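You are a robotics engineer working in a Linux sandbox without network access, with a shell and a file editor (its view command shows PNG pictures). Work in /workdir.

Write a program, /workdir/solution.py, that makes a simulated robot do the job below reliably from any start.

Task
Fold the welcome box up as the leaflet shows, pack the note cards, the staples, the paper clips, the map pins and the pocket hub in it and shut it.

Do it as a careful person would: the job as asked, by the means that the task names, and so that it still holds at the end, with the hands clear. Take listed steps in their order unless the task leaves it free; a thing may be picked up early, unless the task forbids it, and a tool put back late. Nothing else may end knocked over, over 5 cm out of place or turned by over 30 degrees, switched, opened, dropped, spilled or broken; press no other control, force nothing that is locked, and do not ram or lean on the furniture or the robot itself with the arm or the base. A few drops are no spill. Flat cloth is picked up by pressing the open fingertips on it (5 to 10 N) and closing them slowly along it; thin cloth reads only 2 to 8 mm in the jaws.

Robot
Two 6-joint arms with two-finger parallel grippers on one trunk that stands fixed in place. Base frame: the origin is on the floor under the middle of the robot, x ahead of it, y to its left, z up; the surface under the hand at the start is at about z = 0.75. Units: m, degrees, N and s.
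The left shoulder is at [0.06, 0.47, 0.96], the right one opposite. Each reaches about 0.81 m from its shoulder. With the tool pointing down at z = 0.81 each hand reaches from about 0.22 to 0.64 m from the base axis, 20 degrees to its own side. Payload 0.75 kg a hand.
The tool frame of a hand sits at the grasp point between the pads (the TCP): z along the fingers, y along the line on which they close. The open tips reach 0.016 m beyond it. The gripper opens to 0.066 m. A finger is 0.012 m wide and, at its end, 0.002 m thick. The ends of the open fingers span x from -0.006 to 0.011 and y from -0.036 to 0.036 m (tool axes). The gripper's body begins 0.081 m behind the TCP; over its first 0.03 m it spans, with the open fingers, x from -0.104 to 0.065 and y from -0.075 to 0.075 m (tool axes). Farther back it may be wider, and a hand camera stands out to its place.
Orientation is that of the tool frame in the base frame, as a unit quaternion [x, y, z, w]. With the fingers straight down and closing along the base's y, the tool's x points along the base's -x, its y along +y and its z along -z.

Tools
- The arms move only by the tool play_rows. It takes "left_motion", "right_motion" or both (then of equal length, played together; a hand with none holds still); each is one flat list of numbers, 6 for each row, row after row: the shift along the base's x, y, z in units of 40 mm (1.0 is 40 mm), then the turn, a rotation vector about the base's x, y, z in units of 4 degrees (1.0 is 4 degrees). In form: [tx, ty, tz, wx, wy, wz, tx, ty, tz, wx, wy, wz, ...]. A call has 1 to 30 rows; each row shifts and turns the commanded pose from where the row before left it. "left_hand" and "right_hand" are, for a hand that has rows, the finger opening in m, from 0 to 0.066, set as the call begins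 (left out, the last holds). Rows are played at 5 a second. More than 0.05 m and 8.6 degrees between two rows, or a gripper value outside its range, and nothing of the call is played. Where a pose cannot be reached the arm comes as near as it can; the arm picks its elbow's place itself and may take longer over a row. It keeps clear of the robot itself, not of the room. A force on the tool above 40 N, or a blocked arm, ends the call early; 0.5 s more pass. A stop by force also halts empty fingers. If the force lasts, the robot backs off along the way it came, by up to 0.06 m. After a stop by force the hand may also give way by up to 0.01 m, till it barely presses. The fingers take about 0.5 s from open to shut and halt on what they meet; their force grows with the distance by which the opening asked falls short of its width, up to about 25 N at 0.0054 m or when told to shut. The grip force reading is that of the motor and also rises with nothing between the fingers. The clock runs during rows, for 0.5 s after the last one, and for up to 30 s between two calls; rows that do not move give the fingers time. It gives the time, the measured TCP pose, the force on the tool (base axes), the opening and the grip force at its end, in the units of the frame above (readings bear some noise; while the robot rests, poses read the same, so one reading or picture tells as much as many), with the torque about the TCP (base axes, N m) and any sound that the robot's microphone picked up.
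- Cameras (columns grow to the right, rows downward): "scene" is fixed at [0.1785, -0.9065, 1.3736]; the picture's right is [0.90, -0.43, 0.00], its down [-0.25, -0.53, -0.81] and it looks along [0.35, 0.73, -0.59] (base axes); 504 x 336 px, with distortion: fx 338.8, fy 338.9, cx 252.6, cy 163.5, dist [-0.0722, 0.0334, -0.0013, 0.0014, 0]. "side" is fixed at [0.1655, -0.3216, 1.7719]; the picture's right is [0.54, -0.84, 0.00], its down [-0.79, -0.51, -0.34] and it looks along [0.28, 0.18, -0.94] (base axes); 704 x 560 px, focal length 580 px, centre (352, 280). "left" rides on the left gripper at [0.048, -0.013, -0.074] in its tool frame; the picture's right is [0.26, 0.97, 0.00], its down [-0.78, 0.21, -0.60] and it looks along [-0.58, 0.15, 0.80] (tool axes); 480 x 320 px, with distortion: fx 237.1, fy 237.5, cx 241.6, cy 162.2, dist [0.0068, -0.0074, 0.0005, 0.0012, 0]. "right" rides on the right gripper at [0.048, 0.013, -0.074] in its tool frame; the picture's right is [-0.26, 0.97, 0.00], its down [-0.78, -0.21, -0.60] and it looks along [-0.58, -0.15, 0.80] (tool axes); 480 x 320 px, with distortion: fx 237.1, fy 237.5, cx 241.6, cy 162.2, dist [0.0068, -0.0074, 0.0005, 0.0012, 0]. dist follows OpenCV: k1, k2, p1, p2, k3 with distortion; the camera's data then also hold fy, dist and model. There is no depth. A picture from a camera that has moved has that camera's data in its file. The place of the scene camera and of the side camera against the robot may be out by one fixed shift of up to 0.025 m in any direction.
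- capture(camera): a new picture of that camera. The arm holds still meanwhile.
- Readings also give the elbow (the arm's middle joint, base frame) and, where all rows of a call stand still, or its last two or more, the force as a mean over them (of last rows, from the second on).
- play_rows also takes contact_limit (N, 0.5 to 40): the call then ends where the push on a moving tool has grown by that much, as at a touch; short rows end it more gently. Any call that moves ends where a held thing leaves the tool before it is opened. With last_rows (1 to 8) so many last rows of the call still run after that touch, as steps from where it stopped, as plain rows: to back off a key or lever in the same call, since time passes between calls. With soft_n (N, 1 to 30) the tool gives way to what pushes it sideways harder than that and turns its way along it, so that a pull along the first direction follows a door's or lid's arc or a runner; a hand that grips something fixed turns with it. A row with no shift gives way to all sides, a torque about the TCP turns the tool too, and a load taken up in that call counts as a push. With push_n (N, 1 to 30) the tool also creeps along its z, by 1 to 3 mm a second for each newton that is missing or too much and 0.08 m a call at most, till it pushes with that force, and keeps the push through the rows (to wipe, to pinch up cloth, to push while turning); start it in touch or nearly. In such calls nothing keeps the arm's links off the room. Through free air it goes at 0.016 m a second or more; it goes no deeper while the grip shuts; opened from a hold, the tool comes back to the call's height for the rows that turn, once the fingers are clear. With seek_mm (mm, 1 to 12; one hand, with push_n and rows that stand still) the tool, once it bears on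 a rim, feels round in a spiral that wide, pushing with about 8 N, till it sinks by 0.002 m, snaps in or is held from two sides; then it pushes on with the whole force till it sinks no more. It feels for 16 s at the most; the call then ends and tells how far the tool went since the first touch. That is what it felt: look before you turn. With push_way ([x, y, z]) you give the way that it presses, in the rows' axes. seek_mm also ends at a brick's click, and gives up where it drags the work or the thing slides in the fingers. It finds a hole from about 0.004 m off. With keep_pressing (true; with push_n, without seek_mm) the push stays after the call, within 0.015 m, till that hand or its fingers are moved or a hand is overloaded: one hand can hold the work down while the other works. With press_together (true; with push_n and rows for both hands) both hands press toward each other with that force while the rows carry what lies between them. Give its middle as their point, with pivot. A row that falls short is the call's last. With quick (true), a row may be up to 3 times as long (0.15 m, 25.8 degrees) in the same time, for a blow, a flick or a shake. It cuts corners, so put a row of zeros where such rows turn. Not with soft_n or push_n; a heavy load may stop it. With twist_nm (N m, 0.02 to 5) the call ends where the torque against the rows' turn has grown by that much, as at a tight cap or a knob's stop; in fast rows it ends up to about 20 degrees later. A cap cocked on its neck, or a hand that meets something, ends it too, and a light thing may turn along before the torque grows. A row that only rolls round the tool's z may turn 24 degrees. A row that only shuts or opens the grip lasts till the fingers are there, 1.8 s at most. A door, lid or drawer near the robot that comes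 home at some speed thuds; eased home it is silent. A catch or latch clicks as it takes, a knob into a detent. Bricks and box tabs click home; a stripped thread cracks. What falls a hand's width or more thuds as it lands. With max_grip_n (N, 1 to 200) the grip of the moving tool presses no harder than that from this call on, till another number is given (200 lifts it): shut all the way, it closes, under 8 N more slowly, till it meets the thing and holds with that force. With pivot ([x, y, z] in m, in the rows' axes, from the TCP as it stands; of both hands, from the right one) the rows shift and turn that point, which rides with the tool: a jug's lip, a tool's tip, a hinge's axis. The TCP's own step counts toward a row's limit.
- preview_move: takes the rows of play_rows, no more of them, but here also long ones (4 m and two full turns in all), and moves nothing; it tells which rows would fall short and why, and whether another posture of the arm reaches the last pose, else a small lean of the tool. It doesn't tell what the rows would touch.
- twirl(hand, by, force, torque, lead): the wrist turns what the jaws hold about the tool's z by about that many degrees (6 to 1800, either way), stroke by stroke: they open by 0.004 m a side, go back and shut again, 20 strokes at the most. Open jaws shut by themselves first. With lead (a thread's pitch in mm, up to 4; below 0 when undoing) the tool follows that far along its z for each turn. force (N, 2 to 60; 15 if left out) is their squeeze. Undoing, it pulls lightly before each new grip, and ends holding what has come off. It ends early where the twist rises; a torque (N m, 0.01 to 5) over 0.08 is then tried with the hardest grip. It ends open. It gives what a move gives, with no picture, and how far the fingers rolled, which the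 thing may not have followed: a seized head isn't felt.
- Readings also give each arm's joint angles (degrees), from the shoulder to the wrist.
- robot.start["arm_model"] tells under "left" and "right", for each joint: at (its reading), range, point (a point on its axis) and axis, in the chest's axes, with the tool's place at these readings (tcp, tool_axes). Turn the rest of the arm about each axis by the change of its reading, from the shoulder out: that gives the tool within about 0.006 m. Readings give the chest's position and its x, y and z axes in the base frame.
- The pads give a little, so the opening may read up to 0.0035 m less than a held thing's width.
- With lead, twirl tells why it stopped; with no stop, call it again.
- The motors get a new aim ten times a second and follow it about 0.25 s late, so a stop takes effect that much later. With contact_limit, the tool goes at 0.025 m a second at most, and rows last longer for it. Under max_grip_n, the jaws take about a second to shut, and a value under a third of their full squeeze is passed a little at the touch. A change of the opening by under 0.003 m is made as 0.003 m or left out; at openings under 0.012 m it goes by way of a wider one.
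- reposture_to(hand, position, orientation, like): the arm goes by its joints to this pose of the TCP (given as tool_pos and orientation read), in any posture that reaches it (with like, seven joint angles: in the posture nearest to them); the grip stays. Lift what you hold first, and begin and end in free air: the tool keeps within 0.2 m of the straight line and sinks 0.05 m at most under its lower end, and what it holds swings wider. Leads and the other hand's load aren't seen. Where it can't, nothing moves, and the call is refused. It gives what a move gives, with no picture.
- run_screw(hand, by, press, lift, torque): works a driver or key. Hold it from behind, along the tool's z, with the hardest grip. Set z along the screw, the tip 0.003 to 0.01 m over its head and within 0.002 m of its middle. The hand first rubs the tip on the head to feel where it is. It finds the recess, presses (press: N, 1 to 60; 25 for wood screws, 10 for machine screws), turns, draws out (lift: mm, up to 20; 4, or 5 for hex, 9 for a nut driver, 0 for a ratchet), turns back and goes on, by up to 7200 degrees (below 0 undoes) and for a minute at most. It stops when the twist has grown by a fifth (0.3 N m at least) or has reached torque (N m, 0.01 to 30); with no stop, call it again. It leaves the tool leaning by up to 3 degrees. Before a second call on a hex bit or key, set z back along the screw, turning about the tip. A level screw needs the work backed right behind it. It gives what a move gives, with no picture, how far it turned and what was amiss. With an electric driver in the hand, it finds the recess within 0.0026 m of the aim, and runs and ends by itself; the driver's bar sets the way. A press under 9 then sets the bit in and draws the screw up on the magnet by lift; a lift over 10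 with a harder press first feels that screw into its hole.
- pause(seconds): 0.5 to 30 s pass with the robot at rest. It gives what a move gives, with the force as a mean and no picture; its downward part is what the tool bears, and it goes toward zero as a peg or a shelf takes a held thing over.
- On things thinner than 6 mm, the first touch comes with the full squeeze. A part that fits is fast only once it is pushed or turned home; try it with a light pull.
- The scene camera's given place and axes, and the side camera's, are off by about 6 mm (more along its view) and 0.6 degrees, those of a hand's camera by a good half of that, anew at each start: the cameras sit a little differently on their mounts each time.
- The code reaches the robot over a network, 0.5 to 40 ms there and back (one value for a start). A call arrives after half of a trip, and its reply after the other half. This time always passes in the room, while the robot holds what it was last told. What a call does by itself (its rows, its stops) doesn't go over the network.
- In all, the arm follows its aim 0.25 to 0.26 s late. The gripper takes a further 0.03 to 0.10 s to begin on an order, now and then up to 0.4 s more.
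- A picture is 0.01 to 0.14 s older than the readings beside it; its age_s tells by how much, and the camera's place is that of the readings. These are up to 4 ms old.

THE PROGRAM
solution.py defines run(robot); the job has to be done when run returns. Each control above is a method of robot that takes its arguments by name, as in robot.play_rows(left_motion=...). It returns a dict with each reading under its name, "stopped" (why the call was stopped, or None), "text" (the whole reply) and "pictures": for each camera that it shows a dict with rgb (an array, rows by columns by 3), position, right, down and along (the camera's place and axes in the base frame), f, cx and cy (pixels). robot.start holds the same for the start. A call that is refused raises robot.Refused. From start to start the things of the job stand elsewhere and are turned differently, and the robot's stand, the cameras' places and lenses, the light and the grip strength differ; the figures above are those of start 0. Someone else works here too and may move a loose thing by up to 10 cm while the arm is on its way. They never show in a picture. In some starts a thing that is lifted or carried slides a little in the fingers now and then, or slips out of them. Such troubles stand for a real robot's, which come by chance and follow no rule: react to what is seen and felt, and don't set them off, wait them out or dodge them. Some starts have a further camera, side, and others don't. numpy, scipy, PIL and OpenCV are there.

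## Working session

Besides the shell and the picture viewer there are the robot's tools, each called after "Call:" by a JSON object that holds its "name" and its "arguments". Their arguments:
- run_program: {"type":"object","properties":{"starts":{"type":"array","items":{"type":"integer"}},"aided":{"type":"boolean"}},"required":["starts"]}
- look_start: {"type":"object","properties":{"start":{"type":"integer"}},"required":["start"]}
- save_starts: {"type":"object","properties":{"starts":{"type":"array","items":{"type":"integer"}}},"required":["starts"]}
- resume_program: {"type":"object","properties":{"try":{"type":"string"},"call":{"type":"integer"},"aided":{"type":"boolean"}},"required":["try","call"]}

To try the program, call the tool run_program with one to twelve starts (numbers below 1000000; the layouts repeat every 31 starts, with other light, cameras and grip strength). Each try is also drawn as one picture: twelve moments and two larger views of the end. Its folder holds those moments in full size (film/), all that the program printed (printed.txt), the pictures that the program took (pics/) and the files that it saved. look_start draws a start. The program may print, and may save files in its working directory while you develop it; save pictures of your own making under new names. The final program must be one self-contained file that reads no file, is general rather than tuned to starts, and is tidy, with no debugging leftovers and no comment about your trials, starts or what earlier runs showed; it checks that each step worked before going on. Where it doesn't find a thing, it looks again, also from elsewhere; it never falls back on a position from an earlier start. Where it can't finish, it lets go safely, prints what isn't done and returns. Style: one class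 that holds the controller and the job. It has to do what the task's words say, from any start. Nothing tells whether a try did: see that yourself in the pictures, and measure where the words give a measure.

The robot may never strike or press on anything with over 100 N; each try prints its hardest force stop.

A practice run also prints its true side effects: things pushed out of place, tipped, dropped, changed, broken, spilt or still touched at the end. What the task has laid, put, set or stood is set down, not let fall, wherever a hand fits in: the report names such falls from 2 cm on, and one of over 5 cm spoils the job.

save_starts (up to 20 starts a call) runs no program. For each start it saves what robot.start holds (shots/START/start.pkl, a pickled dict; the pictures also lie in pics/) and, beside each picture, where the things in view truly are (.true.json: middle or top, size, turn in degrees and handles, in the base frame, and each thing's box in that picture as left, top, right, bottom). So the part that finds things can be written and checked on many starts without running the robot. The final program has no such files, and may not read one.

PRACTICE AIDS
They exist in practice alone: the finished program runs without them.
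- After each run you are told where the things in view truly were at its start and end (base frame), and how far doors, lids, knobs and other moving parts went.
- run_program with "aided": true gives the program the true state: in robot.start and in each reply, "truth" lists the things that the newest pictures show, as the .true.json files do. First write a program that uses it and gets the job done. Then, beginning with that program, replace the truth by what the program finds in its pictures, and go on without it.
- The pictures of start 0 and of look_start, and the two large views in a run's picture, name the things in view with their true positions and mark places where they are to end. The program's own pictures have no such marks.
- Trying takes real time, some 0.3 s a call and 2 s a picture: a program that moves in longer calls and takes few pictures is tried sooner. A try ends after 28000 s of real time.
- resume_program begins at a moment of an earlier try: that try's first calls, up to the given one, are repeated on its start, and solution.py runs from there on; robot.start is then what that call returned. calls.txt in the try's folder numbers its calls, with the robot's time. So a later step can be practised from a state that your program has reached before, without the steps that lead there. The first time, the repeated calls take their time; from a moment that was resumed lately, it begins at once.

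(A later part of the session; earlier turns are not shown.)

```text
truly, at the start (base frame, m): welcome box middle [0.356, -0.099, 0.751], turned 137.0 degrees; note cards middle [0.5, 0.336, 0.763], turned 58.0 degrees; welcome box inside top [0.355, -0.1, 0.753], turned 137.0 degrees; staples middle [0.554, 0.264, 0.762], turned 143.0 degrees; paper clips middle [0.59, 0.32, 0.764], turned 148.0 degrees; map pins middle [0.632, 0.206, 0.764], turned 141.0 degrees; pocket hub middle [0.669, 0.263, 0.762], turned 147.0 degrees; welcome box front wall middle [0.429, -0.022, 0.751], turned to -0.0 degrees (shut 90.0, open 0.0); welcome box right side middle [0.265, -0.012, 0.751], turned to 0.0 degrees (shut 90.0, open 0.0); welcome box wall top middle [0.448, -0.002, 0.751], turned to -0.0 degrees (shut 90.0, open 0.0); welcome box right front ear middle [0.339, 0.066, 0.751], turned to -0.0 degrees (shut 90.0, open 0.0); welcome box inner wall middle [0.466, 0.018, 0.751], turned to -0.0 degrees (shut 90.0, open 0.0); welcome box back wall middle [0.284, -0.176, 0.751], turned to -0.0 degrees (shut 90.0, open 0.0); welcome box right back ear middle [0.193, -0.089, 0.751], turned to 0.0 degrees (shut 90.0, open 0.0); welcome box left side middle [0.448, -0.185, 0.751], turned to 0.0 degrees (shut 90.0, open 0.0); welcome box left front ear middle [0.521, -0.107, 0.751], turned to -0.0 degrees (shut 90.0, open 0.0)
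truly, at the end (base frame, m): welcome box middle [0.392, 0.005, 0.751], turned -170.0 degrees; note cards middle [0.389, -0.001, 0.762], turned 99.0 degrees; welcome box inside top [0.392, 0.004, 0.753], turned -170.0 degrees; staples middle [0.332, 0.021, 0.761], turned 99.0 degrees; paper clips middle [0.442, 0.039, 0.763], turned 101.0 degrees; map pins middle [0.344, -0.044, 0.763], turned 103.0 degrees; pocket hub middle [0.45, -0.024, 0.761], turned 99.0 degrees; goods tray middle [0.58, 0.28, 0.754], turned 55.0 degrees; welcome box wall top middle [0.379, 0.083, 0.8], turned to 89.5 degrees (shut 90.0, open 0.0); welcome box right back ear middle [0.333, -0.084, 0.775], turned to 90.7 degrees (shut 90.0, open 0.0); welcome box front wall middle [0.378, 0.086, 0.776], turned to 89.4 degrees (shut 90.0, open 0.0); welcome box lid flap middle [0.38, 0.074, 0.787], turned to 89.0 degrees (shut 90.0, open 0.0); welcome box back wall middle [0.406, -0.076, 0.776], turned to 87.2 degrees (shut 90.0, open 0.0); welcome box inner wall middle [0.379, 0.079, 0.776], turned to 89.6 degrees (shut 90.0, open 0.0); welcome box left front ear middle [0.45, 0.095, 0.775], turned to 89.6 degrees (shut 90.0, open 0.0); welcome box right front ear middle [0.308, 0.07, 0.775], turned to 89.6 degrees (shut 90.0, open 0.0)
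truly, parts that move: welcome box front wall turns from 90 (shut) to 0 (open) degrees: -0 at the start, -0.9 to 90.8 on the way, 89.4 at the end; welcome box right side turns from 90 (shut) to 0 (open) degrees: 0 at the start, 0 to 148.3 on the way, 91.5 at the end; welcome box wall top turns from 90 (shut) to 0 (open) degrees: -0 at the start, -0.3 to 98.2 on the way, 89.5 at the end; welcome box right front ear turns from 90 (shut) to 0 (open) degrees: -0 at the start, -34.7 to 146.7 on the way, 89.6 at the end; welcome box inner wall turns from 90 (shut) to 0 (open) degrees: -0 at the start, -0.9 to 111.3 on the way, 89.6 at the end; welcome box back wall turns from 90 (shut) to 0 (open) degrees: -0 at the start, -2.1 to 90.6 on the way, 87.2 at the end; welcome box right back ear turns from 90 (shut) to 0 (open) degrees: 0 at the start, -34.7 to 154.8 on the way, 90.7 at the end; welcome box left side turns from 90 (shut) to 0 (open) degrees: 0 at the start, 0 to 155.5 on the way, 90.6 at the end

start 194: the program ran to its end; ended at 2402 s after 1052 calls; force stops 0; side effects: none; picture: runs/122_start194/film.png
truly, at the start (base frame, m): welcome box middle [0.523, -0.32, 0.751], turned 163.0 degrees; note cards middle [0.388, 0.188, 0.763], turned -4.0 degrees; welcome box inside top [0.522, -0.321, 0.753], turned 163.0 degrees; staples middle [0.35, 0.106, 0.762], turned 81.0 degrees; paper clips middle [0.415, 0.101, 0.764], turned 86.0 degrees; map pins middle [0.334, 0.01, 0.764], turned 79.0 degrees; pocket hub middle [0.402, 0.004, 0.762], turned 85.0 degrees; goods tray middle [0.376, 0.091, 0.754], turned -7.0 degrees; welcome box right side middle [0.403, -0.282, 0.751], turned to 0.0 degrees (shut 90.0, open 0.0); welcome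 box right front ear middle [0.435, -0.18, 0.751], turned to -0.0 degrees (shut 90.0, open 0.0); welcome box right back ear middle [0.372, -0.383, 0.751], turned to 0.0 degrees (shut 90.0, open 0.0); welcome box front wall middle [0.554, -0.219, 0.751], turned to -0.0 degrees (shut 90.0, open 0.0); welcome box wall top middle [0.562, -0.192, 0.751], turned to -0.0 degrees (shut 90.0, open 0.0); welcome box inner wall middle [0.57, -0.167, 0.751], turned to -0.0 degrees (shut 90.0, open 0.0); welcome box back wall middle [0.491, -0.421, 0.751], turned to -0.0 degrees (shut 90.0, open 0.0); welcome box right lid wing middle [0.35, -0.485, 0.751], turned to 0.0 degrees (shut 90.0, open 0.0)
truly, at the end (base frame, m): welcome box middle [0.421, -0.226, 0.751], turned -5.0 degrees; note cards middle [0.423, -0.219, 0.762], turned 78.0 degrees; welcome box inside top [0.421, -0.224, 0.753], turned -5.0 degrees; staples middle [0.469, -0.269, 0.761], turned 84.0 degrees; paper clips middle [0.36, -0.247, 0.763], turned -95.0 degrees; map pins middle [0.483, -0.202, 0.763], turned -98.0 degrees; pocket hub middle [0.371, -0.18, 0.761], turned -94.0 degrees; welcome box wall top middle [0.414, -0.304, 0.8], turned to 88.9 degrees (shut 90.0, open 0.0); welcome box left front ear middle [0.342, -0.298, 0.776], turned to 89.6 degrees (shut 90.0, open 0.0); welcome box front wall middle [0.414, -0.307, 0.776], turned to 89.4 degrees (shut 90.0, open 0.0); welcome box inner wall middle [0.415, -0.3, 0.776], turned to 90.3 degrees (shut 90.0, open 0.0); welcome box left side middle [0.319, -0.217, 0.776], turned to 89.2 degrees (shut 90.0, open 0.0); welcome box right side middle [0.521, -0.234, 0.776], turned to 91.6 degrees (shut 90.0, open 0.0); welcome box left back ear middle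 [0.352, -0.142, 0.776], turned to 90.1 degrees (shut 90.0, open 0.0); welcome box right back ear middle [0.501, -0.154, 0.775], turned to 90.9 degrees (shut 90.0, open 0.0); goods tray middle [0.377, 0.092, 0.754], turned -7.0 degrees
truly, parts that move: welcome box right side turns from 90 (shut) to 0 (open) degrees: 0 at the start, 0 to 149.9 on the way, 91.6 at the end; welcome box right front ear turns from 90 (shut) to 0 (open) degrees: -0 at the start, -41.7 to 147 on the way, 89.6 at the end; welcome box right back ear turns from 90 (shut) to 0 (open) degrees: 0 at the start, -41.7 to 154 on the way, 90.9 at the end; welcome box front wall turns from 90 (shut) to 0 (open) degrees: -0 at the start, -3.8 to 90.7 on the way, 89.4 at the end; welcome box wall top turns from 90 (shut) to 0 (open) degrees: -0 at the start, -0.1 to 98.5 on the way, 88.9 at the end; welcome box inner wall turns from 90 (shut) to 0 (open) degrees: -0 at the start, -0.4 to 109.9 on the way, 90.3 at the end; welcome box back wall turns from 90 (shut) to 0 (open) degrees: -0 at the start, -1.3 to 90.8 on the way, 12 at the end; welcome box right lid wing turns from 90 (shut) to 0 (open) degrees: 0 at the start, 0 to 162.2 on the way, 94.9 at the end
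Not done: shutting the lid; the box can't be made out.

start 197: the program ran to its end; ended at 1981 s after 959 calls; force stops 0; side effects: none; picture: runs/122_start197/film.png
truly, at the start (base frame, m): welcome box middle [0.484, -0.318, 0.751], turned 31.0 degrees; note cards middle [0.48, 0.163, 0.763], turned 78.0 degrees; welcome box inside top [0.483, -0.317, 0.753], turned 31.0 degrees; staples middle [0.556, 0.113, 0.762], turned 163.0 degrees; paper clips middle [0.571, 0.178, 0.764], turned 168.0 degrees; map pins middle [0.648, 0.084, 0.764], turned 161.0 degrees; pocket hub middle [0.664, 0.15, 0.762], turned 167.0 degrees; welcome box lid middle [0.379, -0.14, 0.751], turned to -0.0 degrees (shut 90.0, open 0.0); welcome box back wall middle [0.43, -0.227, 0.751], turned to -0.0 degrees (shut 90.0, open 0.0); welcome box left lid wing middle [0.278, -0.196, 0.751], turned to 0.0 degrees (shut 90.0, open 0.0); welcome box lid flap middle [0.331, -0.058, 0.751], turned to 0.0 degrees (shut 90.0, open 0.0); welcome box right lid wing middle [0.477, -0.079, 0.751], turned to 0.0 degrees (shut 90.0, open 0.0); welcome box left back ear middle [0.323, -0.291, 0.751], turned to 0.0 degrees (shut 90.0, open 0.0); welcome box right back ear middle [0.539, -0.164, 0.751], turned to 0.0 degrees (shut 90.0, open 0.0); goods tray middle [0.575, 0.137, 0.754], turned 75.0 degrees; welcome box left side middle [0.376, -0.382, 0.751], turned to 0.0 degrees (shut 90.0, open 0.0)
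truly, at the end (base frame, m): welcome box middle [0.399, -0.048, 0.751], turned -174.0 degrees; note cards middle [0.396, -0.058, 0.762], turned 95.0 degrees; welcome box inside top [0.399, -0.05, 0.753], turned -174.0 degrees; staples middle [0.342, -0.031, 0.761], turned 94.0 degrees; paper clips middle [0.452, -0.018, 0.763], turned 98.0 degrees; map pins middle [0.349, -0.097, 0.763], turned 95.0 degrees; pocket hub middle [0.456, -0.077, 0.761], turned 96.0 degrees; welcome box right back ear middle [0.334, -0.134, 0.775], turned to 90.7 degrees (shut 90.0, open 0.0); welcome box back wall middle [0.408, -0.131, 0.776], turned to 87.4 degrees (shut 90.0, open 0.0); welcome box left back ear middle [0.481, -0.118, 0.775], turned to 90.2 degrees (shut 90.0, open 0.0); welcome box right lid wing middle [0.304, -0.063, 0.782], turned to 94.8 degrees (shut 90.0, open 0.0); welcome box lid middle [0.4, -0.056, 0.8], turned to 92.1 degrees (shut 90.0, open 0.0); welcome box right side middle [0.299, -0.06, 0.776], turned to 91.6 degrees (shut 90.0, open 0.0); welcome box wall top middle [0.39, 0.03, 0.799], turned to 90.8 degrees (shut 90.0, open 0.0); goods tray middle [0.575, 0.138, 0.754], turned 75.0 degrees; welcome box front wall middle [0.39, 0.033, 0.776], turned to 89.4 degrees (shut 90.0, open 0.0)
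truly, parts that move: welcome box lid turns from 90 (shut) to 0 (open) degrees: -0 at the start, -1.8 to 92.1 on the way, 92.1 at the end; welcome box back wall turns from 90 (shut) to 0 (open) degrees: -0 at the start, -2.3 to 90.6 on the way, 87.4 at the end; welcome box left lid wing turns from 90 (shut) to 0 (open) degrees: 0 at the start, 0 to 160.2 on the way, 94.8 at the end; welcome box lid flap turns from 90 (shut) to 0 (open) degrees: 0 at the start, 0 to 114 on the way, 87.4 at the end; welcome box right lid wing turns from 90 (shut) to 0 (open) degrees: 0 at the start, 0 to 160.6 on the way, 94.8 at the end; welcome box left back ear turns from 90 (shut) to 0 (open) degrees: 0 at the start, -67 to 153.6 on the way, 90.2 at the end; welcome box right back ear turns from 90 (shut) to 0 (open) degrees: 0 at the start, -45.7 to 154.6 on the way, 90.7 at the end; welcome box left side turns from 90 (shut) to 0 (open) degrees: 0 at the start, 0 to 156.6 on the way, 90.9 at the end
```

```bash
cd /workdir; ./oo 122 | cut -c1-900
```

```text
== 122_start170 ls:1,13,33,61,79,91 rs:22,52,71,94 lbe:93 rbe:92 lfe:86 rfe:86 wt:12,22 [clicks 2] llw:20,38,69,94 rlw:38,65,96 lf:29,57 [922  pocket hub moved pack/pack/carry] [lid 92 0.99 0.31] [END @ 0.378 0.0 167 fw=89 wt=92 bw=87 iw=87 rfe=90 lf=87 rbe=90 lbe=90 clicks 2] [real 2155 cpu 124 sim 2009.5 calls 989] unsure 0
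== 122_start171 ls:18,43,66,91 rs:22,54,79,92 lbe:93 rbe:92 lfe:86 (341 rfe+6) rfe:87 wt:15 [clicks 2] llw:17,41,70,93 rlw:13,48,72,88,91 lf:1,20,56 [lid 88 0.98 0.31] [END @ 0.381 -0.037 184 fw=89 wt=94 iw=86 bw=87 rbe=90 lf=90 l=89 rlw=90 lbe=90 clicks 2] [real 2154 cpu 130 sim 2008.4 calls 976] unsure 6
== 122_start174 rs:4,30,58,80,86,95 ls:27,55,78,90 lbe:93 rbe:92 lfe:86 (368 rfe+26) (378 rfe+26) (397 rs+6 rfe+146) rfe:103 (415 rs+6 rfe+146) rfe:103 (436 rs+6 rfe+146) rfe:103 (457 rs+6 rfe+145) rfe:102 (478 rs+6 rfe+132) rfe:89 [478  right front ear doesn't stay turned in fold_ear] (483 rs+6 rfe+146) (501 rs+6 rfe+146) rfe:103 (522 rs+6 rfe+132) rfe:89 (550 rs+6 rfe+132) (550 rs+6 rfe+132) wt:12 (575 rs+6 rfe+132) (575 rs+6 rfe+132) wt:19 (599 rs+6) (609 rs+6 rfe+132) (609 rs+6 rfe+132) (648 rs+7) [clicks 2] (657 iw+6) (666 iw+6 rfe+152) (666 iw+6 rfe+152) (693 iw+6 rfe+152) llw:32,61,95 (753 iw+6 rfe+161) (777 rfe+161) rlw:43 (803 rfe+161) rlw:70 (824 rfe+161) rlw:92 (850 iw+6 rfe+160) lf:43,51 (894 iw+6 rfe+160) (894 iw+6 rfe+160) (932 iw+6 rfe+160) (948 iw+6 rfe+160) (977 iw+6 rfe+160) (993 iw+6 rfe+160) (993 iw+6 rfe+160) [1008  pocket hub slipped pack/pack/bring_nearer/carry] [1
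== 122_start177 ls:1,11,27,58,81,89 rs:18,45,66 [329 STOP row 2 (right hand): 40 N] rs:83,89 lbe:93 rbe:92 lfe:86 rfe:87 wt:9 (526 iw-6) wt:20 (550 iw-7) (560 iw-7) [clicks 2] llw:4,38,68,96 rlw:30,66,96 lf:30,57 [lid 93 0.99 0.3] [END @ 0.38 -0.092 180 rs=92 rbe=90 bw=88 rlw=96 l=93 llw=96 lbe=91 ls=90 clicks 2] [real 2349 cpu 155 sim 2243.1 calls 1104] unsure 6
== 122_start178 rs:4,30,58,80,89 ls:24,39,66,91 lbe:93 rbe:92 lfe:85 rfe:86 wt:11,20 [clicks 2] llw:27,64,96 rlw:6,36,66,96 lf:26,53 (898 5.8,0.8mm) [lid 92 0.99 0.31] [END @ 0.366 -0.032 186 rbe=91 fw=89 wt=91 bw=88 iw=88 l=92 lbe=91 lfe=90 clicks 2] [real 2136 cpu 122 sim 1980.3 calls 970] unsure 3
== 122_start180 rs:13,43,66,92 ls:25,47,69,91 lbe:92 rbe:93 lfe:86 (331 rfe+16) (342 rfe+16) rfe:86 wt:15 (421 wt-6) (431 wt-7) [clicks 2] llw:34,57,94 rlw:29,63,96 lf:28,58 [840  pocket hub slipped pack/pack/carry] [lid 94 0.97 0.31] [END @ 0.342 -0.103 179 rs=92 ls=92 bw=88 rbe=90 rlw=96 l=95 lbe=90 llw=94 clicks 2] [real 2071 cpu 128 sim 1945.0 calls 921] unsure 5
== 122_start181 rs:31,60,81,90 ls:25,50,71,81,90 lbe:92 rbe:92 lfe:85 rfe:86 wt:10,20 [clicks 2] llw:39,70,94 rlw:39,68,90 lf:11,43,59 [923 TROUBLE something is in the left hand's way shut/tuck_flap] [950 TROUBLE something is in the right hand's way shut/sweep_lid] [978 TROUBLE something is in the right hand's way shut/sweep_lid] [1009 TROUBLE something is in the right hand's way shut/sweep_lid] [1015 NOT DONE something is in the right hand's way persist/shut/sweep_lid] [END @ 0.33 0.215 181 rfe=90 rs=89 fw=89 wt=90 iw=90 rbe=91 lfe=90 ls=90 clicks 2] [real 2432 cpu 218 sim 2178.2 calls 1021] unsure 24
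== 122_start183 ls:14,35,63,90 rs:7,31,57,72,82,87 lbe:92 rbe:92 lfe:86 rfe:85 wt:10,20 [clicks 2] llw:18,45,71,96 rlw:12,43,69,92 lf:25,58 [lid 91 0.98 0.31] [END @ 0.345 -0.046 177 wt=90 rbe=90 bw=87 l=91 rlw=92 llw=95 lbe=89 ls=90 clicks 2] [real 2192 cpu 133 sim 2023.0 calls 1001] unsure 2
== 122_start185 ls:17,43,65,93 rs:4,29,56,78,93 lbe:91 rbe:92 lfe:87 rfe:86 wt:15 [clicks 2] llw:14,46,72,95 rlw:2,38,67,93 lf:2,5,42,58 [lid 92 0.99 0.29] [END @ 0.418 0.001 189 fw=89 wt=91 iw=88 rfe=90 bw=87 lf=87 rbe=91 lbe=90 clicks 2] [real 2205 cpu 132 sim 2033.2 calls 981] unsure 2
== 122_start190 ls:21,54,76,89 rs:1,27,54,78,87 lbe:92 rbe:92 lfe:86 rfe:85 wt:15 [clicks 2] llw:26,56,98 rlw:3,39,67,94 lf:2,36,52 [lid 89 0.99 0.3] [END @ 0.392 0.005 190 fw=89 wt=90 rfe=90 iw=90 bw=87 rbe=91 lfe=90 lf=89 clicks 2] [real 2049 cpu 118 sim 1911.0 calls 917] unsure 3
== 122_start194 rs:4,29,61,79 (168 rs+6) rs:95 (177 rs+6) (202 rs+6 ls-11) ls:15 (228 rs+6) ls:41 (254 rs+6 ls-6) ls:59 (275 rs+7) ls:77 (297 rs+7) (297 rs+7) ls:89 (299 rs+7) (299 rs+7) (308 rs+7) (328 rs+7) lbe:92 (330 rs+7) rbe:91 lfe:86 rfe:85 wt:15 [clicks 2] llw:27,41,72,90 rlw:3,28,55,95 lf:24,53 [981 TROUBLE something is in the right hand's way shut/tuck_flap] [1000  box can't be made out look/look/sight] (1025 l+10 lf-11 llw+13 -2.7,-11.4mm) (1025 l+10 lf-11 llw+13 -2.8,-11.4mm) [1032 TROUBLE something is in the left hand's way shut/sweep_lid] [1048  box can't be made out look/look/sight] [1048 NOT DONE the box can't be made out persist/look/look/sight] [END @ 0.421 -0.226 355 rs=92 rbe=91 fw=89 wt=89 iw=90 lbe=90 ls=89 lfe=90 clicks 2] [real 2856 cpu 569 sim 2401.6 calls 1052] unsure 13
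== 122_start197 ls:2,25,51,71,91 rs:30,55,81,89 lbe:93 rbe:93 lfe:86 rfe:86 wt:19 (409 wt+11) (433 wt+8 iw-16) [clicks 2] llw:0,41,64,95 rlw:36,66,95 lf:0,39,56 [lid 91 0.98 0.3] [END @ 0.399 -0.048 186 l=92 bw=87 rlw=95 lbe=90 rbe=91 rs=92 fw=89 wt=91 clicks 2] [real 2101 cpu 123 sim 1981.0 calls 959] unsure 1
```

```bash
cd /workdir && cat p/6lid.py; sed -n '/MARK packing the pocket/,$p' runs/122_start181/out.txt | cut -c1-200;  sed -n '/MARK packing the pocket/,$p' runs/122_start194/out.txt | cut -c1-200
```

```text
    # ------------------------------------------------------------------ the lid

    def lid_point(self, wall, lid, along, off=0.0):
        """A point off the outside of the lid, against the back wall's crease."""
        return rot_y(-rad(wall)) @ ((0.0475, 0, 0) + rot_y(-rad(lid)) @ (along, 0, -BOARD / 2 - off))

    def lift_way(self):
        """To lift the lid by a wing while the other hand holds the floor down."""
        hinge, ways = self.crease("back wall"), []
        for wing in ("left lid wing", "right lid wing"):
            frame = pose((0.015, 0, 0)) @ inverse(hinge) @ self.crease(wing, 0, True)
            ways += [Rec(hand=hand, cost=0, grip=frame @ pose((0.022, 0, 0), axes((-1, 0, 0), (0, 0, side)))) for hand, side in product(SHOULDER, (1, -1))]
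        return self.best(ways, lambda way, a: tip_at(hinge, rot_y(-a) @ way.grip[:3, 3], rot_y(-a / 2) @ way.grip[:3, :3]),
                         np.linspace([0], rad(42), 8), 0.02, self.holds_at(FLOOR_HOLDS))

    def lift_lid(self):
        """Lifts the lid by a wing, so that it stays clear of the table."""
        way = self.arrange(self.lift_way)
        hand = way.hand
        self.hold_down(way.hold, 16)
        self.travel(hand, way.poses[0] @ pose((0, 0, -0.035)), opening=0.026, max_grip_n=200)
        self.move(hand, way.poses[0], speed=0.06)
        self.stay(hand, opening=0)
        self.move(hand, *way.poses[1:], speed=0.07)
        self.wait(5)
        self.move(hand, *way.poses[:3:-1])
        self.stay(hand, opening=0.025)
        self.move(hand, way.poses[4] @ pose((0, 0, -0.05)))
        self.let_go(way.hold.hand)
        self.angle["back wall"] = 13.0
        self.look(hand, "back wall", "lid")
        if self.angle["back wall"] + self.angle["lid"] < 6:
            raise Trouble("the lid sank back onto the table")

    def raise_back(self):
        """One finger goes under the lid and raises it, with the back wall, till that stands against the ears."""
        def step(wall, lid, along=0.133, off=0.0):
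            x, _, z = self.lid_point(wall, lid, along, off)
            return x, z, 52, WIDE

        wall, lid = self.angle["back wall"], self.angle["lid"]
        steps = [step(wall, lid, 0.2, 0.005), step(wall, lid, 0.17, 0.015), step(wall, lid, off=0.015)]
        steps += [step(a, lid + b) for a, b in zip(np.linspace(wall, 82, 7), np.linspace(6, 14, 7))]
        way = self.arrange(lambda: self.straddle_way("back wall", steps, (0, 35, -35), {"back wall": 87, "lid": lid + 16}))
        self.hold_down(way.hold, 16)
        self.travel(way.hand, self.straddle(way, *steps[0]), 0.9, opening=WIDE, max_grip_n=200)
        self.move(way.hand, *[self.straddle(way, *s) for s in steps[1:]], speed=0.06)
        self.wait(6)
        self.note(way.hand, "raised")
        back = [step(a, lid + 4, off=0.005) for a in (80, 68, 55)] + [step(50, lid, 0.2, 0.03)]
        self.move(way.hand, *[self.straddle(way, *s) for s in back])
        self.angle["back wall"] = 42.0
        self.let_go(way.hold.hand)
        self.look(way.hand, "back wall", "lid")
        if self.angle["back wall"] < 25:
            raise Trouble("the back wall didn't stay up")

    def on_lid(self, way, wall, lid, along, tilt, off=0.0):
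        """The fingertips on the outside of the lid, this far from its crease."""
        point = self.lid_point(wall, lid, along, off + 0.0055 * abs(np.sin(rad(wall + lid + tilt))))
        return tip_at(way.frame, point, rot_y(rad(tilt)) @ rot_x(rad(way.lean)) @ axes((0, 0, -1), (0, way.side, 0)), (0.0025, 0, TIP))

    def sweep_steps(self):
        wall, lid = self.angle["back wall"], self.angle["lid"]
        tilt = np.interp(wall + lid, (60, 150), (70, 33))
        return ([(wall, lid, 0.185 if wall < 55 else 0.13, tilt, 0.03), (wall, lid, 0.13, tilt, 0.012)]
                + [step for step in SWEEP if step[0] + step[1] > wall + lid + 5])

    def backstops(self, name):
        """The ways in which a hand could set its fingertips against the outside of a wall."""
        return [Rec(hand=hand, side=side, cost=0.1 * abs(lean), push=-self.crease(name)[:3, 0],
                    down=tip_at(self.crease(name), (0.0053, 0, 0.035), rot_y(rad(45)) @ rot_x(rad(lean)) @ axes((0, 0, -1), (0, side, 0)), (0.0025, 0, TIP)))
                for hand, lean, side in product(SHOULDER, (0, 15, -15, 28, -28), (1, -1))]

    def on_flap(self, way, lid, flap, tilt, off=0.0):
        """The outer fingertip on the outside of the flap, the other one over the lid."""
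        x, _, z = self.lid_point(90, lid, 0.1532, -BOARD / 2) + rot_y(-rad(90 + lid + flap)) @ (0.024, 0, -BOARD / 2 - off)
        return self.straddle(way, -0.1632 - x, z, tilt, 0.04)

    def tuck_steps(self):
        flap = self.angle["lid flap"]
        return ([(46, flap, 14, 0.004), (56, flap, 12, 0.001)] + [(68, a, 9 + 0.07 * (a - 60)) for a in np.linspace(flap, 108, 4)]
                + [(69, 108, 13), (70, 108, 14), (74, 108, 17), (79, 106, 22)])

    def shut_way(self):
        """The hand that sweeps the lid over goes on, without rolling, to back the box for the other one's tuck."""
        tucks = [Rec(hand=hand, side=side, lean=lean, stays=1, frame=self.crease("front wall"), cost=0.2 * abs(lean))
                 for hand, side, lean in product(SHOULDER, (1, -1), (0, 15, -15))]
        tuck = self.best(tucks, self.on_flap, self.tuck_steps(), 0.04, self.backstops("back wall"), {"back wall": np.nan})
        if not tuck:
            return None
        sweeps = [Rec(hand=tuck.hold.hand, side=tuck.hold.side, lean=lean, frame=self.crease("back wall"), cost=0.1 * abs(lean))
                  for lean in (0, 15, -15)]
        way = self.best(sweeps, self.on_lid, self.sweep_steps(), 0.02, self.backstops("front wall"), {"back wall": 90, "lid": 55})
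        if way:
            way.tuck, way.score = tuck, min(way.score, tuck.score)
        return way

    def sweep_lid(self, way):
        """One hand pushes the lid over while the other keeps the box from sliding away."""
        stop, steps = way.hold, self.sweep_steps()
        self.travel(stop.hand, pose(-0.02 * stop.push) @ stop.down, opening=0.02, max_grip_n=200)
        self.move(stop.hand, stop.down, speed=0.03, force=0.5 * stop.push)
        self.travel(way.hand, way.poses[0], 0.95, opening=0.02, max_grip_n=200)
        for T, (wall, lid, along, *_) in zip(way.poses[1:], steps[1:]):
            self.move(way.hand, T, speed=0.05, force=way.frame[:3, :3] @ rot_y(-rad(wall + lid)) @ (0, 0, min(0.25, 0.02 * (lid - steps[0][1])) / along))
        self.stay(way.hand, 2, force=(0, 0, -4.1))
        self.note(way.hand, "swept")

    def tuck_flap(self, way):
        """One hand takes the lid over, bends its flap in against the other hand behind the box, and lowers it."""
        hand, stop = way.hand, way.hold
        self.move(hand, pose(0.07 * stop.push + (0, 0, 0.02)) @ self.aim(hand), pose(0.11 * stop.push) @ way.poses[0], way.poses[0],
                  opening=0.04, force=(0, 0, 0))
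        self.true_up(hand)
        self.move(hand, *way.poses[1:3], speed=0.04)
        self.move(stop.hand, *[pose((0, 0, z) - 0.012 * stop.push) @ stop.down for z in (0.045, 0)], speed=0.06, force=(0, 0, 0))
        self.true_up(stop.hand)
        self.move(stop.hand, stop.down, speed=0.03)
        squeeze = 0
        for T, bend in zip(way.poses[3:], np.diff([step[1] for step in self.tuck_steps()[2:]])):
            short = (self.tool(hand) - self.aim(hand) - self.tool(stop.hand) + self.aim(stop.hand))[:3, 3] @ stop.push
            squeeze = np.clip(squeeze + 0.07 * bend + 120 * short, 0.1, 10)
            self.stay(stop.hand, 2, force=squeeze * stop.push)
            self.move(hand, T, speed=0.02, force=(0, 0, -1) - squeeze * stop.push)
            self.note(stop.hand, f"short {short * 1000:.1f} f {squeeze:.1f}")
        self.stay(stop.hand, force=(0, 0, 0))
        self.move(hand, self.on_flap(way, 79, 92, 18, 0.002), self.on_flap(way, 82, 90, 10, 0.004), speed=0.02, force=(0, 0, -2))
        self.note(stop.hand, "in")
        self.move(hand, self.straddle(way, -0.003, 0.05, 1, 0.04), speed=0.02, spin=10, force=(0, 0, -7))
        self.wait(6)
        self.note(stop.hand, "down")
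        self.let_go(hand)
        self.move(stop.hand, pose((0, 0, 0.01) - 0.03 * stop.push) @ stop.down)
        self.note(stop.hand, "off")

    def measure_lid(self):
        """The angle of the lid at which its print, seen by both hands, lies in one place."""
        def likeness(angle):
            points = apply(panel_frames(self.place, self.angle | {"lid": angle})["lid"], grid((-0.085, 0.145), (0.085, 0.27), 0.002, 0))
            prints = np.array([sample(cv2.blur(view.rgb[..., 0], (5, 5)) + view.hidden, project(view, points)).ravel() for view in views])
            both = np.isfinite(prints).all(0)
            return np.corrcoef(prints[:, both])[0, 1] if both.mean() > 0.25 else 0

        views = [self.peer(hand, apply(self.place, (0, 0, 0.05)), 0.3, SHOULDER[hand]) for hand in SHOULDER]
        angle = max(range(40, 104), key=likeness)
        self.p("lid", angle, round(likeness(angle), 2), norm(views[0].pose[:3, 3] - views[1].pose[:3, 3]).round(2))
        return angle if likeness(angle) > 0.8 else 40

    def shut(self):
        """Brings the lid over, tucks its flap in and sees that it stays down."""
        way = self.arrange(self.shut_way)
        self.p("shut", way.hand, round(way.score))
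        self.sweep_lid(way)
        self.angle.update({"back wall": 50.0, "lid": 40.0})
        self.tuck_flap(way.tuck)
        self.angle.update({"back wall": 88.0, "lid": 91.0})
        if not 84 <= self.measure_lid() <= 99:
            self.angle.update({"back wall": 55.0, "lid": 50.0})
            raise Trouble("the lid sprang open again")
MARK packing the pocket hub 895 t 1819.2
shift to [ 0.403 -0.006] 182
904 look l  57 0.75 err 1.3 -0.2 -0.0 rs-3 rfe-3 @ 0.397 0.002 183 
shut right -9
923 TROUBLE something is in the left hand's way shut/tuck_flap/move/play
931 look l UNSURE 6 0.09 err 40.4 -77.5 -0.2 l+9 lf+31 rlw+6 @ 0.391 0.076 181  bw=80 l=30 rlw=84
931 look l UNSURE 5 0.30 err -2.8 2.1 -2.8 bw-7 l+10 lf-4 rlw+6 @ 0.391 0.076 181 
933 look l UNSURE 23 0.64 err 0.2 -28.9 -0.1 l+14 lf-8 rlw+6 @ 0.392 0.075 182  bw=60 l=25
933 face l UNSURE 27 0.61 err -0.8 6.9 -0.3 bw-10 l+16 lf-33 rlw+6 @ 0.392 0.075 182 
935 face l  48 0.62 err -0.3 1.0 -0.4 bw-4 l+13 lf-22 rlw+6 @ 0.392 0.075 182  bw=50 l=21
937 look r UNSURE 4 0.19 err -6.3 6.4 10.0 l+18 lf-3 rfe-3 rlw+6 @ 0.392 0.075 182 
937 look r UNSURE 4 0.31 err -18.5 15.3 17.9 l+20 lf-41 rfe-3 rlw+6 @ 0.392 0.075 182 
939 look r UNSURE 16 0.38 err 5.4 -0.1 0.1 l+11 lf-4 rfe-3 rlw+6 @ 0.392 0.075 182 
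939 look r UNSURE 15 0.38 err 5.3 5.2 -0.0 l+20 lf-40 rfe-3 rlw+6 @ 0.392 0.075 182 
shut right -9
950 TROUBLE something is in the right hand's way shut/sweep_lid/move/play
958 look l UNSURE 26 0.36 err 1.3 -44.8 0.3 bw+5 l-3 lf+50 rlw+11 @ 0.366 0.137 181  rs=89 bw=42 lf=23 l=36 rlw=79
958 look l UNSURE 37 0.57 err -0.5 -4.4 0.1 bw+7 l-6 rlw+11 @ 0.366 0.137 181 
961 face l UNSURE 23 0.36 err 1.5 -1.7 2.5 bw-3 l-4 lf+10 rlw+11 @ 0.366 0.137 181  bw=20 lf=41 l=34
961 face l  43 0.64 err -1.6 -2.8 0.0 bw+9 l-7 lf+4 rlw+11 @ 0.366 0.137 181 
964 look r UNSURE 12 0.43 err 3.2 -2.5 -2.1 bw+3 lf-6 rlw+11 @ 0.366 0.137 181 
964 look r UNSURE 10 0.47 err -77.7 -15.0 1.4 rlw+11 @ 0.366 0.137 181 
966 look r UNSURE 22 0.32 err 39.0 -27.0 2.6 bw+5 lf-12 rlw+11 @ 0.369 0.137 183  bw=18 lf=47
966 look r UNSURE 22 0.32 err 39.0 -27.0 2.6 bw+5 lf-12 rlw+11 @ 0.369 0.137 183 
shut right -8
978 TROUBLE something is in the right hand's way shut/sweep_lid/move/play
986 look l UNSURE 27 0.38 err 0.4 -22.8 0.1 bw+11 l-17 lf+44 rlw+12 @ 0.352 0.177 181  bw=46 lf=28 l=44 rlw=77
986 look l UNSURE 40 0.57 err -0.2 4.8 0.2 l-6 lf+15 rlw+12 @ 0.352 0.177 181 
989 look l UNSURE 42 0.58 err -0.6 0.7 0.6 lf+13 rlw+12 @ 0.352 0.177 181  bw=21 lf=40 l=34
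989 look l UNSURE 40 0.55 err -0.0 0.2 0.4 lf+14 rlw+12 @ 0.352 0.177 181 
991 face l UNSURE 42 0.58 err -0.2 0.4 -0.9 bw+8 l-5 lf+7 rlw+12 @ 0.352 0.177 181 
993 face l  37 0.66 err 0.0 -0.1 0.1 bw+5 l-6 lf+4 rlw+12 @ 0.352 0.177 181 
995 look r UNSURE 18 0.50 err -12.0 0.5 2.8 bw+6 l-8 rlw+12 @ 0.352 0.177 181 
995 look r UNSURE 19 0.51 err -11.8 -0.9 2.6 bw+7 l-8 rlw+12 @ 0.352 0.177 181 
997 look r UNSURE 21 0.38 err 52.5 6.7 0.3 bw+6 l-9 lf+9 rlw+12 @ 0.352 0.177 181 
997 look r UNSURE 21 0.37 err 51.9 5.9 1.0 bw+6 l-8 lf+7 rlw+12 @ 0.352 0.177 181 
shut right -10
1009 TROUBLE something is in the right hand's way shut/sweep_lid/move/play
1015 NOT DONE something is in the right hand's way persist/shut/sweep_lid/move/play
END @ 0.33 0.215 181  rfe=90 rs=89 fw=89 wt=90 iw=90 rbe=91 lfe=90 ls=90 clicks 2
real 2432 cpu 218 sim 2178.2 calls 1021
MARK packing the pocket hub 943 t 2046.1
shift to [ 0.399 -0.293] 234
952 look r UNSURE 24 0.59 err -3.1 -2.8 -0.5 iw+3 rs-3 rfe-5 ls-3 lfe-4 @ 0.397 -0.287 233  lbe=89
952 look r  25 0.71 err -1.0 -0.2 -0.7 iw+3 rs-3 rfe-5 ls-3 lfe-4 @ 0.397 -0.287 233 
shift to [ 0.364 -0.229] 344
962 look r  43 0.69 err 1.1 2.3 0.1 iw+3 bw+3 ls-3 lfe-4 @ 0.368 -0.231 342  bw=32
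shut left -15
980 gave
981 TROUBLE something is in the right hand's way shut/tuck_flap/move/play
986 gave
992 face r UNSURE 23 0.45 err 17.8 53.2 -1.0 l+44 lf-15 llw+13 @ 0.359 -0.307 342  wt=89 bw=47 l=22 lf=68 llw=77 ls=89
992 face r UNSURE 40 0.65 err -1.8 -5.6 -0.1 bw-17 l+21 lf-16 llw+13 @ 0.359 -0.307 342 
994 look r UNSURE 26 0.49 err 7.5 26.2 0.2 bw-4 l+16 lf-13 rs-3 llw+13 @ 0.359 -0.307 342 
994 look r UNSURE 26 0.49 err 7.5 26.2 0.2 bw-4 l+16 lf-13 rs-3 llw+13 @ 0.359 -0.307 342 
996 look r UNSURE 25 0.44 err 26.1 81.1 -0.0 bw+10 l+18 lf-9 llw+13 @ 0.359 -0.307 342 
998 look r UNSURE 20 0.46 err 38.1 119.3 -0.5 bw+15 l+38 rs-3 llw+13 @ 0.359 -0.307 342 
1000 face r UNSURE 25 0.49 err -0.9 1.9 -0.4 bw-26 l+13 lf-16 llw+13 @ 0.359 -0.307 342 
1000 TROUBLE the box can't be made out look/look/sight
1002 face r UNSURE 27 0.47 err 14.5 51.2 0.1 bw+4 l+22 lf-27 llw+13 @ 0.359 -0.307 342 
1002 look r UNSURE 29 0.58 err -0.5 1.3 -0.1 bw-40 l+20 lf-14 llw+13 @ 0.359 -0.307 342 
1004 look r UNSURE 24 0.30 err 32.3 122.3 6.0 bw+8 l+22 lf+19 llw+13 @ 0.359 -0.307 342 
1004 look r UNSURE 22 0.26 err 33.0 122.9 7.4 bw+11 lf-68 llw+13 @ 0.359 -0.307 342 
1006 look r UNSURE 13 0.37 err -6.9 -18.9 0.4 bw-8 l+6 lf-11 rs-3 llw+13 @ 0.359 -0.307 342 
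1008 face r UNSURE 26 0.41 err 2.6 8.0 0.0 bw-18 l+24 lf-4 llw+13 @ 0.359 -0.307 342 
1010 face r  28 0.62 err 6.4 0.3 0.2 l+10 lf-11 lfe-4 llw+13 @ 0.359 -0.307 342 
1012 look l UNSURE 15 0.42 err 5.4 1.3 1.3 bw-14 l+19 lf-17 llw+13 @ 0.359 -0.307 342 
1012 look l UNSURE 15 0.38 err 8.3 3.4 -1.1 bw-11 l+18 lf-14 llw+13 @ 0.359 -0.307 342 
1014 look l UNSURE 8 0.27 err -16.7 19.8 13.3 bw-11 l+22 lf-23 lfe-4 llw+13 @ 0.359 -0.307 342 
1014 look l UNSURE 6 0.21 err -13.4 24.5 15.1 bw-9 l+15 lf-15 lfe-4 llw+13 @ 0.359 -0.307 342 
shift to [ 0.392 -0.218] 350
1025 look r  32 0.62 err -2.7 -11.4 0.4 l+10 lf-11 rfe-5 lfe-4 llw+13 @ 0.394 -0.216 349  iw=90
1025 look r  32 0.62 err -2.8 -11.4 0.4 l+10 lf-11 rfe-5 lfe-4 llw+13 @ 0.394 -0.216 349 
shut left -13
1032 TROUBLE something is in the left hand's way shut/sweep_lid/move/play
1040 face r UNSURE 33 0.57 err 0.2 0.7 -0.1 bw-9 l+13 lf-11 llw+13 @ 0.421 -0.226 355  bw=12 l=20
1040 face r UNSURE 33 0.57 err 0.2 0.8 -0.1 bw-9 l+13 lf-11 llw+13 @ 0.421 -0.226 355 
1042 face r UNSURE 38 0.64 err -0.5 1.1 -0.0 l+11 lf-11 rs-3 llw+13 @ 0.421 -0.226 355 
1042 face r UNSURE 29 0.50 err -0.9 -3.2 0.1 bw-5 l+13 lf-11 rs-3 llw+13 @ 0.421 -0.226 355 
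1044 face r UNSURE 39 0.63 err -0.6 -0.4 0.3 bw+4 l+14 lf-11 llw+13 @ 0.421 -0.226 355 
1046 face r UNSURE 32 0.56 err 0.1 0.6 0.3 bw-5 l+9 lf-11 lfe-4 llw+13 @ 0.421 -0.226 355 
1048 face r UNSURE 42 0.72 err 0.7 -0.1 0.2 bw+23 l+11 lf-11 lfe-4 llw+13 @ 0.421 -0.226 355 
1048 TROUBLE the box can't be made out look/look/sight
1048 NOT DONE the box can't be made out persist/look/look/sight
END @ 0.421 -0.226 355  rs=92 rbe=91 fw=89 wt=89 iw=90 lbe=90 ls=89 lfe=90 clicks 2
real 2856 cpu 569 sim 2401.6 calls 1052
```

```bash
cd /workdir && cat t32.py; python3 t32.py 122_start181 904 952 | cut -c1-220; echo; python3 t32.py 122_start194 962 984 | cut -c1-220; grep -n "^SWEEP" -B1 -A3 p/1geom.py
```

```text
"""calls a..b of a run: tool tip in box frame, force"""
import pickle,sys
from lib import *
r='runs/'+sys.argv[1]; a,b=map(int,sys.argv[2:4])
C=pickle.load(open(r+'/calls.pkl','rb')); S=pickle.load(open(r+'/states.pkl','rb')); st=S[max([k for k in S if k<=a] or [min(S)])]; P=st['place']
print('place',P[:2,3].round(3),round(deg(heading(P))))
prev=None
for c in C:
    if a<=c['n']<=b:
        o=[c['n'],'/'.join(w[0] for w in c['where'][-2:])]
        for h in SHOULDER:
            if prev is None or norm(prev[h]['aim']-c[h]['aim'])+norm(prev[h]['ff']-c[h]['ff'])+abs(prev[h]['op']-c[h]['op'])>1e-3 or c['stop']:
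                T=inverse(P)@forward(h,c[h]['q']); o+=[h[0],*(apply(T,(0,0,TIP))*1000).round().astype(int),'t',round(deg(np.arccos(-T[2,2]))),'F',*(P[:3,:3].T@c[h]['F']).round().astype(int),'op',round(c[h]['op']*1000),round(c[h]['g']),'|']
        print(*o,(c['stop'] or '')[11:18])
    prev=c
place [0.405 0.   ] -177
904 peer/snap 
905 park/travel l 53 -427 215 t 10 F -3 1 1 op 66 0 | 
906 sweep_lid/travel l 7 -146 112 t 41 F 2 -2 1 op 20 0 | 
907 sweep_lid/travel 
908 sweep_lid/travel l 2 -103 39 t 45 F 2 -2 1 op 20 0 | 
909 shut/sweep_lid l -3 -86 37 t 45 F 4 -3 1 op 20 0 | 
910 sweep_lid/travel r 2 289 194 t 70 F 3 0 -1 op 20 0 | 
911 sweep_lid/travel r 0 290 115 t 70 F 1 0 1 op 20 0 | 
912 shut/sweep_lid r -1 233 93 t 70 F 2 1 2 op 20 0 | 
913 shut/sweep_lid r -1 151 124 t 65 F 1 0 -3 op 20 0 | 
914 shut/sweep_lid r 0 95 105 t 60 F 3 2 1 op 20 0 | 
915 shut/sweep_lid r 2 72 94 t 56 F 2 5 2 op 20 0 | 
916 shut/sweep_lid r 3 60 86 t 54 F 3 5 4 op 20 0 | 
917 shut/sweep_lid r 3 52 81 t 53 F 4 7 7 op 20 0 | 
918 shut/sweep_lid r -1 49 81 t 52 F 4 10 10 op 20 0 | 
919 shut/sweep_lid r -5 47 81 t 52 F 6 11 11 op 20 2 | 
920 shut/sweep_lid r -5 46 81 t 52 F 2 8 11 op 20 2 | 
921 shut/tuck_flap l -2 -107 158 t 14 F 3 -4 0 op 40 0 | 
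922 shut/tuck_flap 
923 shut/tuck_flap l -4 -34 141 t 16 F -2 6 26 op 42 5 | 
924 _run_code/back_off l -4 -36 133 t 15 F -1 6 26 op 56 6 | r -6 46 80 t 52 F 1 1 5 op 20 0 | 
925 _run_code/back_off l 5 -69 144 t 9 F -3 5 0 op 52 5 | 
926 back_off/let_go l 7 -75 177 t 8 F -2 3 -2 op 55 1 | 
927 _run_code/back_off r -2 45 74 t 52 F 1 0 1 op 32 0 | 
928 _run_code/back_off r 3 83 97 t 51 F -3 -2 -2 op 32 0 | 
929 back_off/let_go r 3 83 138 t 51 F 0 1 -2 op 32 0 | 
930 peer/travel l 31 -51 142 t 17 F 1 1 2 op 66 0 | 
931 peer/snap 
932 peer/travel l 3 18 207 t 21 F 5 -7 -1 op 66 0 | 
933 peer/snap 
934 peer/travel l 51 -68 262 t 37 F -3 5 1 op 66 0 | 
935 peer/snap 
936 peer/travel r 106 182 197 t 42 F -4 -1 0 op 66 0 | 
937 peer/snap 
938 peer/travel r 98 169 218 t 26 F 3 3 0 op 66 0 | 
939 peer/snap 
940 sweep_lid/travel l 13 -134 130 t 42 F 0 0 1 op 20 0 | 
941 sweep_lid/travel 
942 sweep_lid/travel l 0 -181 38 t 45 F 1 1 1 op 20 0 | 
943 shut/sweep_lid l 1 -158 37 t 45 F 3 -2 1 op 20 0 | 
944 sweep_lid/travel r 8 109 208 t 62 F 4 1 1 op 20 0 | 
945 shut/sweep_lid r 3 82 164 t 63 F 4 4 5 op 20 1 | 
946 shut/sweep_lid r -19 54 97 t 59 F 3 3 2 op 20 0 | 
947 shut/sweep_lid r -25 35 86 t 54 F 3 3 1 op 20 0 | 
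948 shut/sweep_lid r -14 8 86 t 54 F 5 6 2 op 20 0 | 
949 shut/sweep_lid r -19 -1 86 t 54 F 5 16 9 op 20 0 | 
950 shut/sweep_lid r -22 -6 86 t 53 F 4 19 13 op 20 0 | 
951 _run_code/back_off l -8 -170 30 t 44 F 2 -10 3 op 32 0 | r -22 -8 86 t 53 F 2 13 11 op 20 0 | 
952 _run_code/back_off l 1 -189 70 t 45 F -2 1 -3 op 32 0 | 

place [ 0.366 -0.23 ] -17
962 peer/snap 
963 park/travel r 26 -194 209 t 10 F 3 1 2 op 66 0 | 
964 sweep_lid/travel r -1 -110 79 t 45 F -1 0 1 op 20 0 | 
965 sweep_lid/travel r -2 -110 36 t 45 F -1 -1 1 op 20 0 | 
966 shut/sweep_lid r 0 -87 34 t 45 F -3 -1 1 op 20 0 | 
967 sweep_lid/travel l -31 330 201 t 62 F -4 1 1 op 20 0 | 
968 sweep_lid/travel 
969 sweep_lid/travel l -1 291 107 t 71 F -4 0 2 op 20 0 | 
970 shut/sweep_lid l 1 237 86 t 71 F -3 2 2 op 20 0 | 
971 shut/sweep_lid l -1 148 131 t 67 F -3 2 0 op 20 0 | 
972 shut/sweep_lid l -5 90 110 t 62 F -5 6 1 op 20 0 | 
973 shut/sweep_lid l -8 64 97 t 57 F -5 7 2 op 20 0 | 
974 shut/sweep_lid l -8 54 91 t 56 F -7 10 5 op 20 0 | 
975 shut/sweep_lid l 0 52 91 t 55 F -7 13 10 op 20 0 | 
976 shut/sweep_lid l 6 51 91 t 54 F -7 13 9 op 20 0 | 
977 shut/sweep_lid l 13 49 91 t 54 F -8 16 12 op 20 0 | 
978 shut/sweep_lid l 14 49 91 t 54 F -3 8 8 op 20 0 | 
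979 shut/tuck_flap r 4 -39 161 t 13 F -4 -7 2 op 41 3 | 
980 shut/tuck_flap l 11 48 84 t 54 F -1 1 0 op 20 0 | r 7 -24 131 t 16 F -1 1 4 op 38 5 | row 10 
981 shut/tuck_flap r 7 -29 129 t 15 F -1 8 36 op 42 11 | 
982 _run_code/back_off l 12 52 78 t 53 F 3 0 3 op 32 0 | r 7 -29 129 t 15 F -2 8 36 op 42 11 | 
983 _run_code/back_off l -18 81 91 t 52 F 5 -4 -3 op 32 0 | 
984 back_off/let_go l -20 80 132 t 52 F 0 1 -3 op 32 0 | 
63-# Bringing the lid over: the angles of the back wall and the lid, the fingertips' way along the lid, the tool's tilt.
64:SWEEP = [(60, 4, 0.095, 65), (80, 6, 0.06, 60), (90, 10, 0.045, 55), (90, 25, 0.042, 54), (90, 40, 0.042, 53),
65-         (90, 50, 0.046, 52), (90, 58, 0.05, 52)]
66-
67-
```

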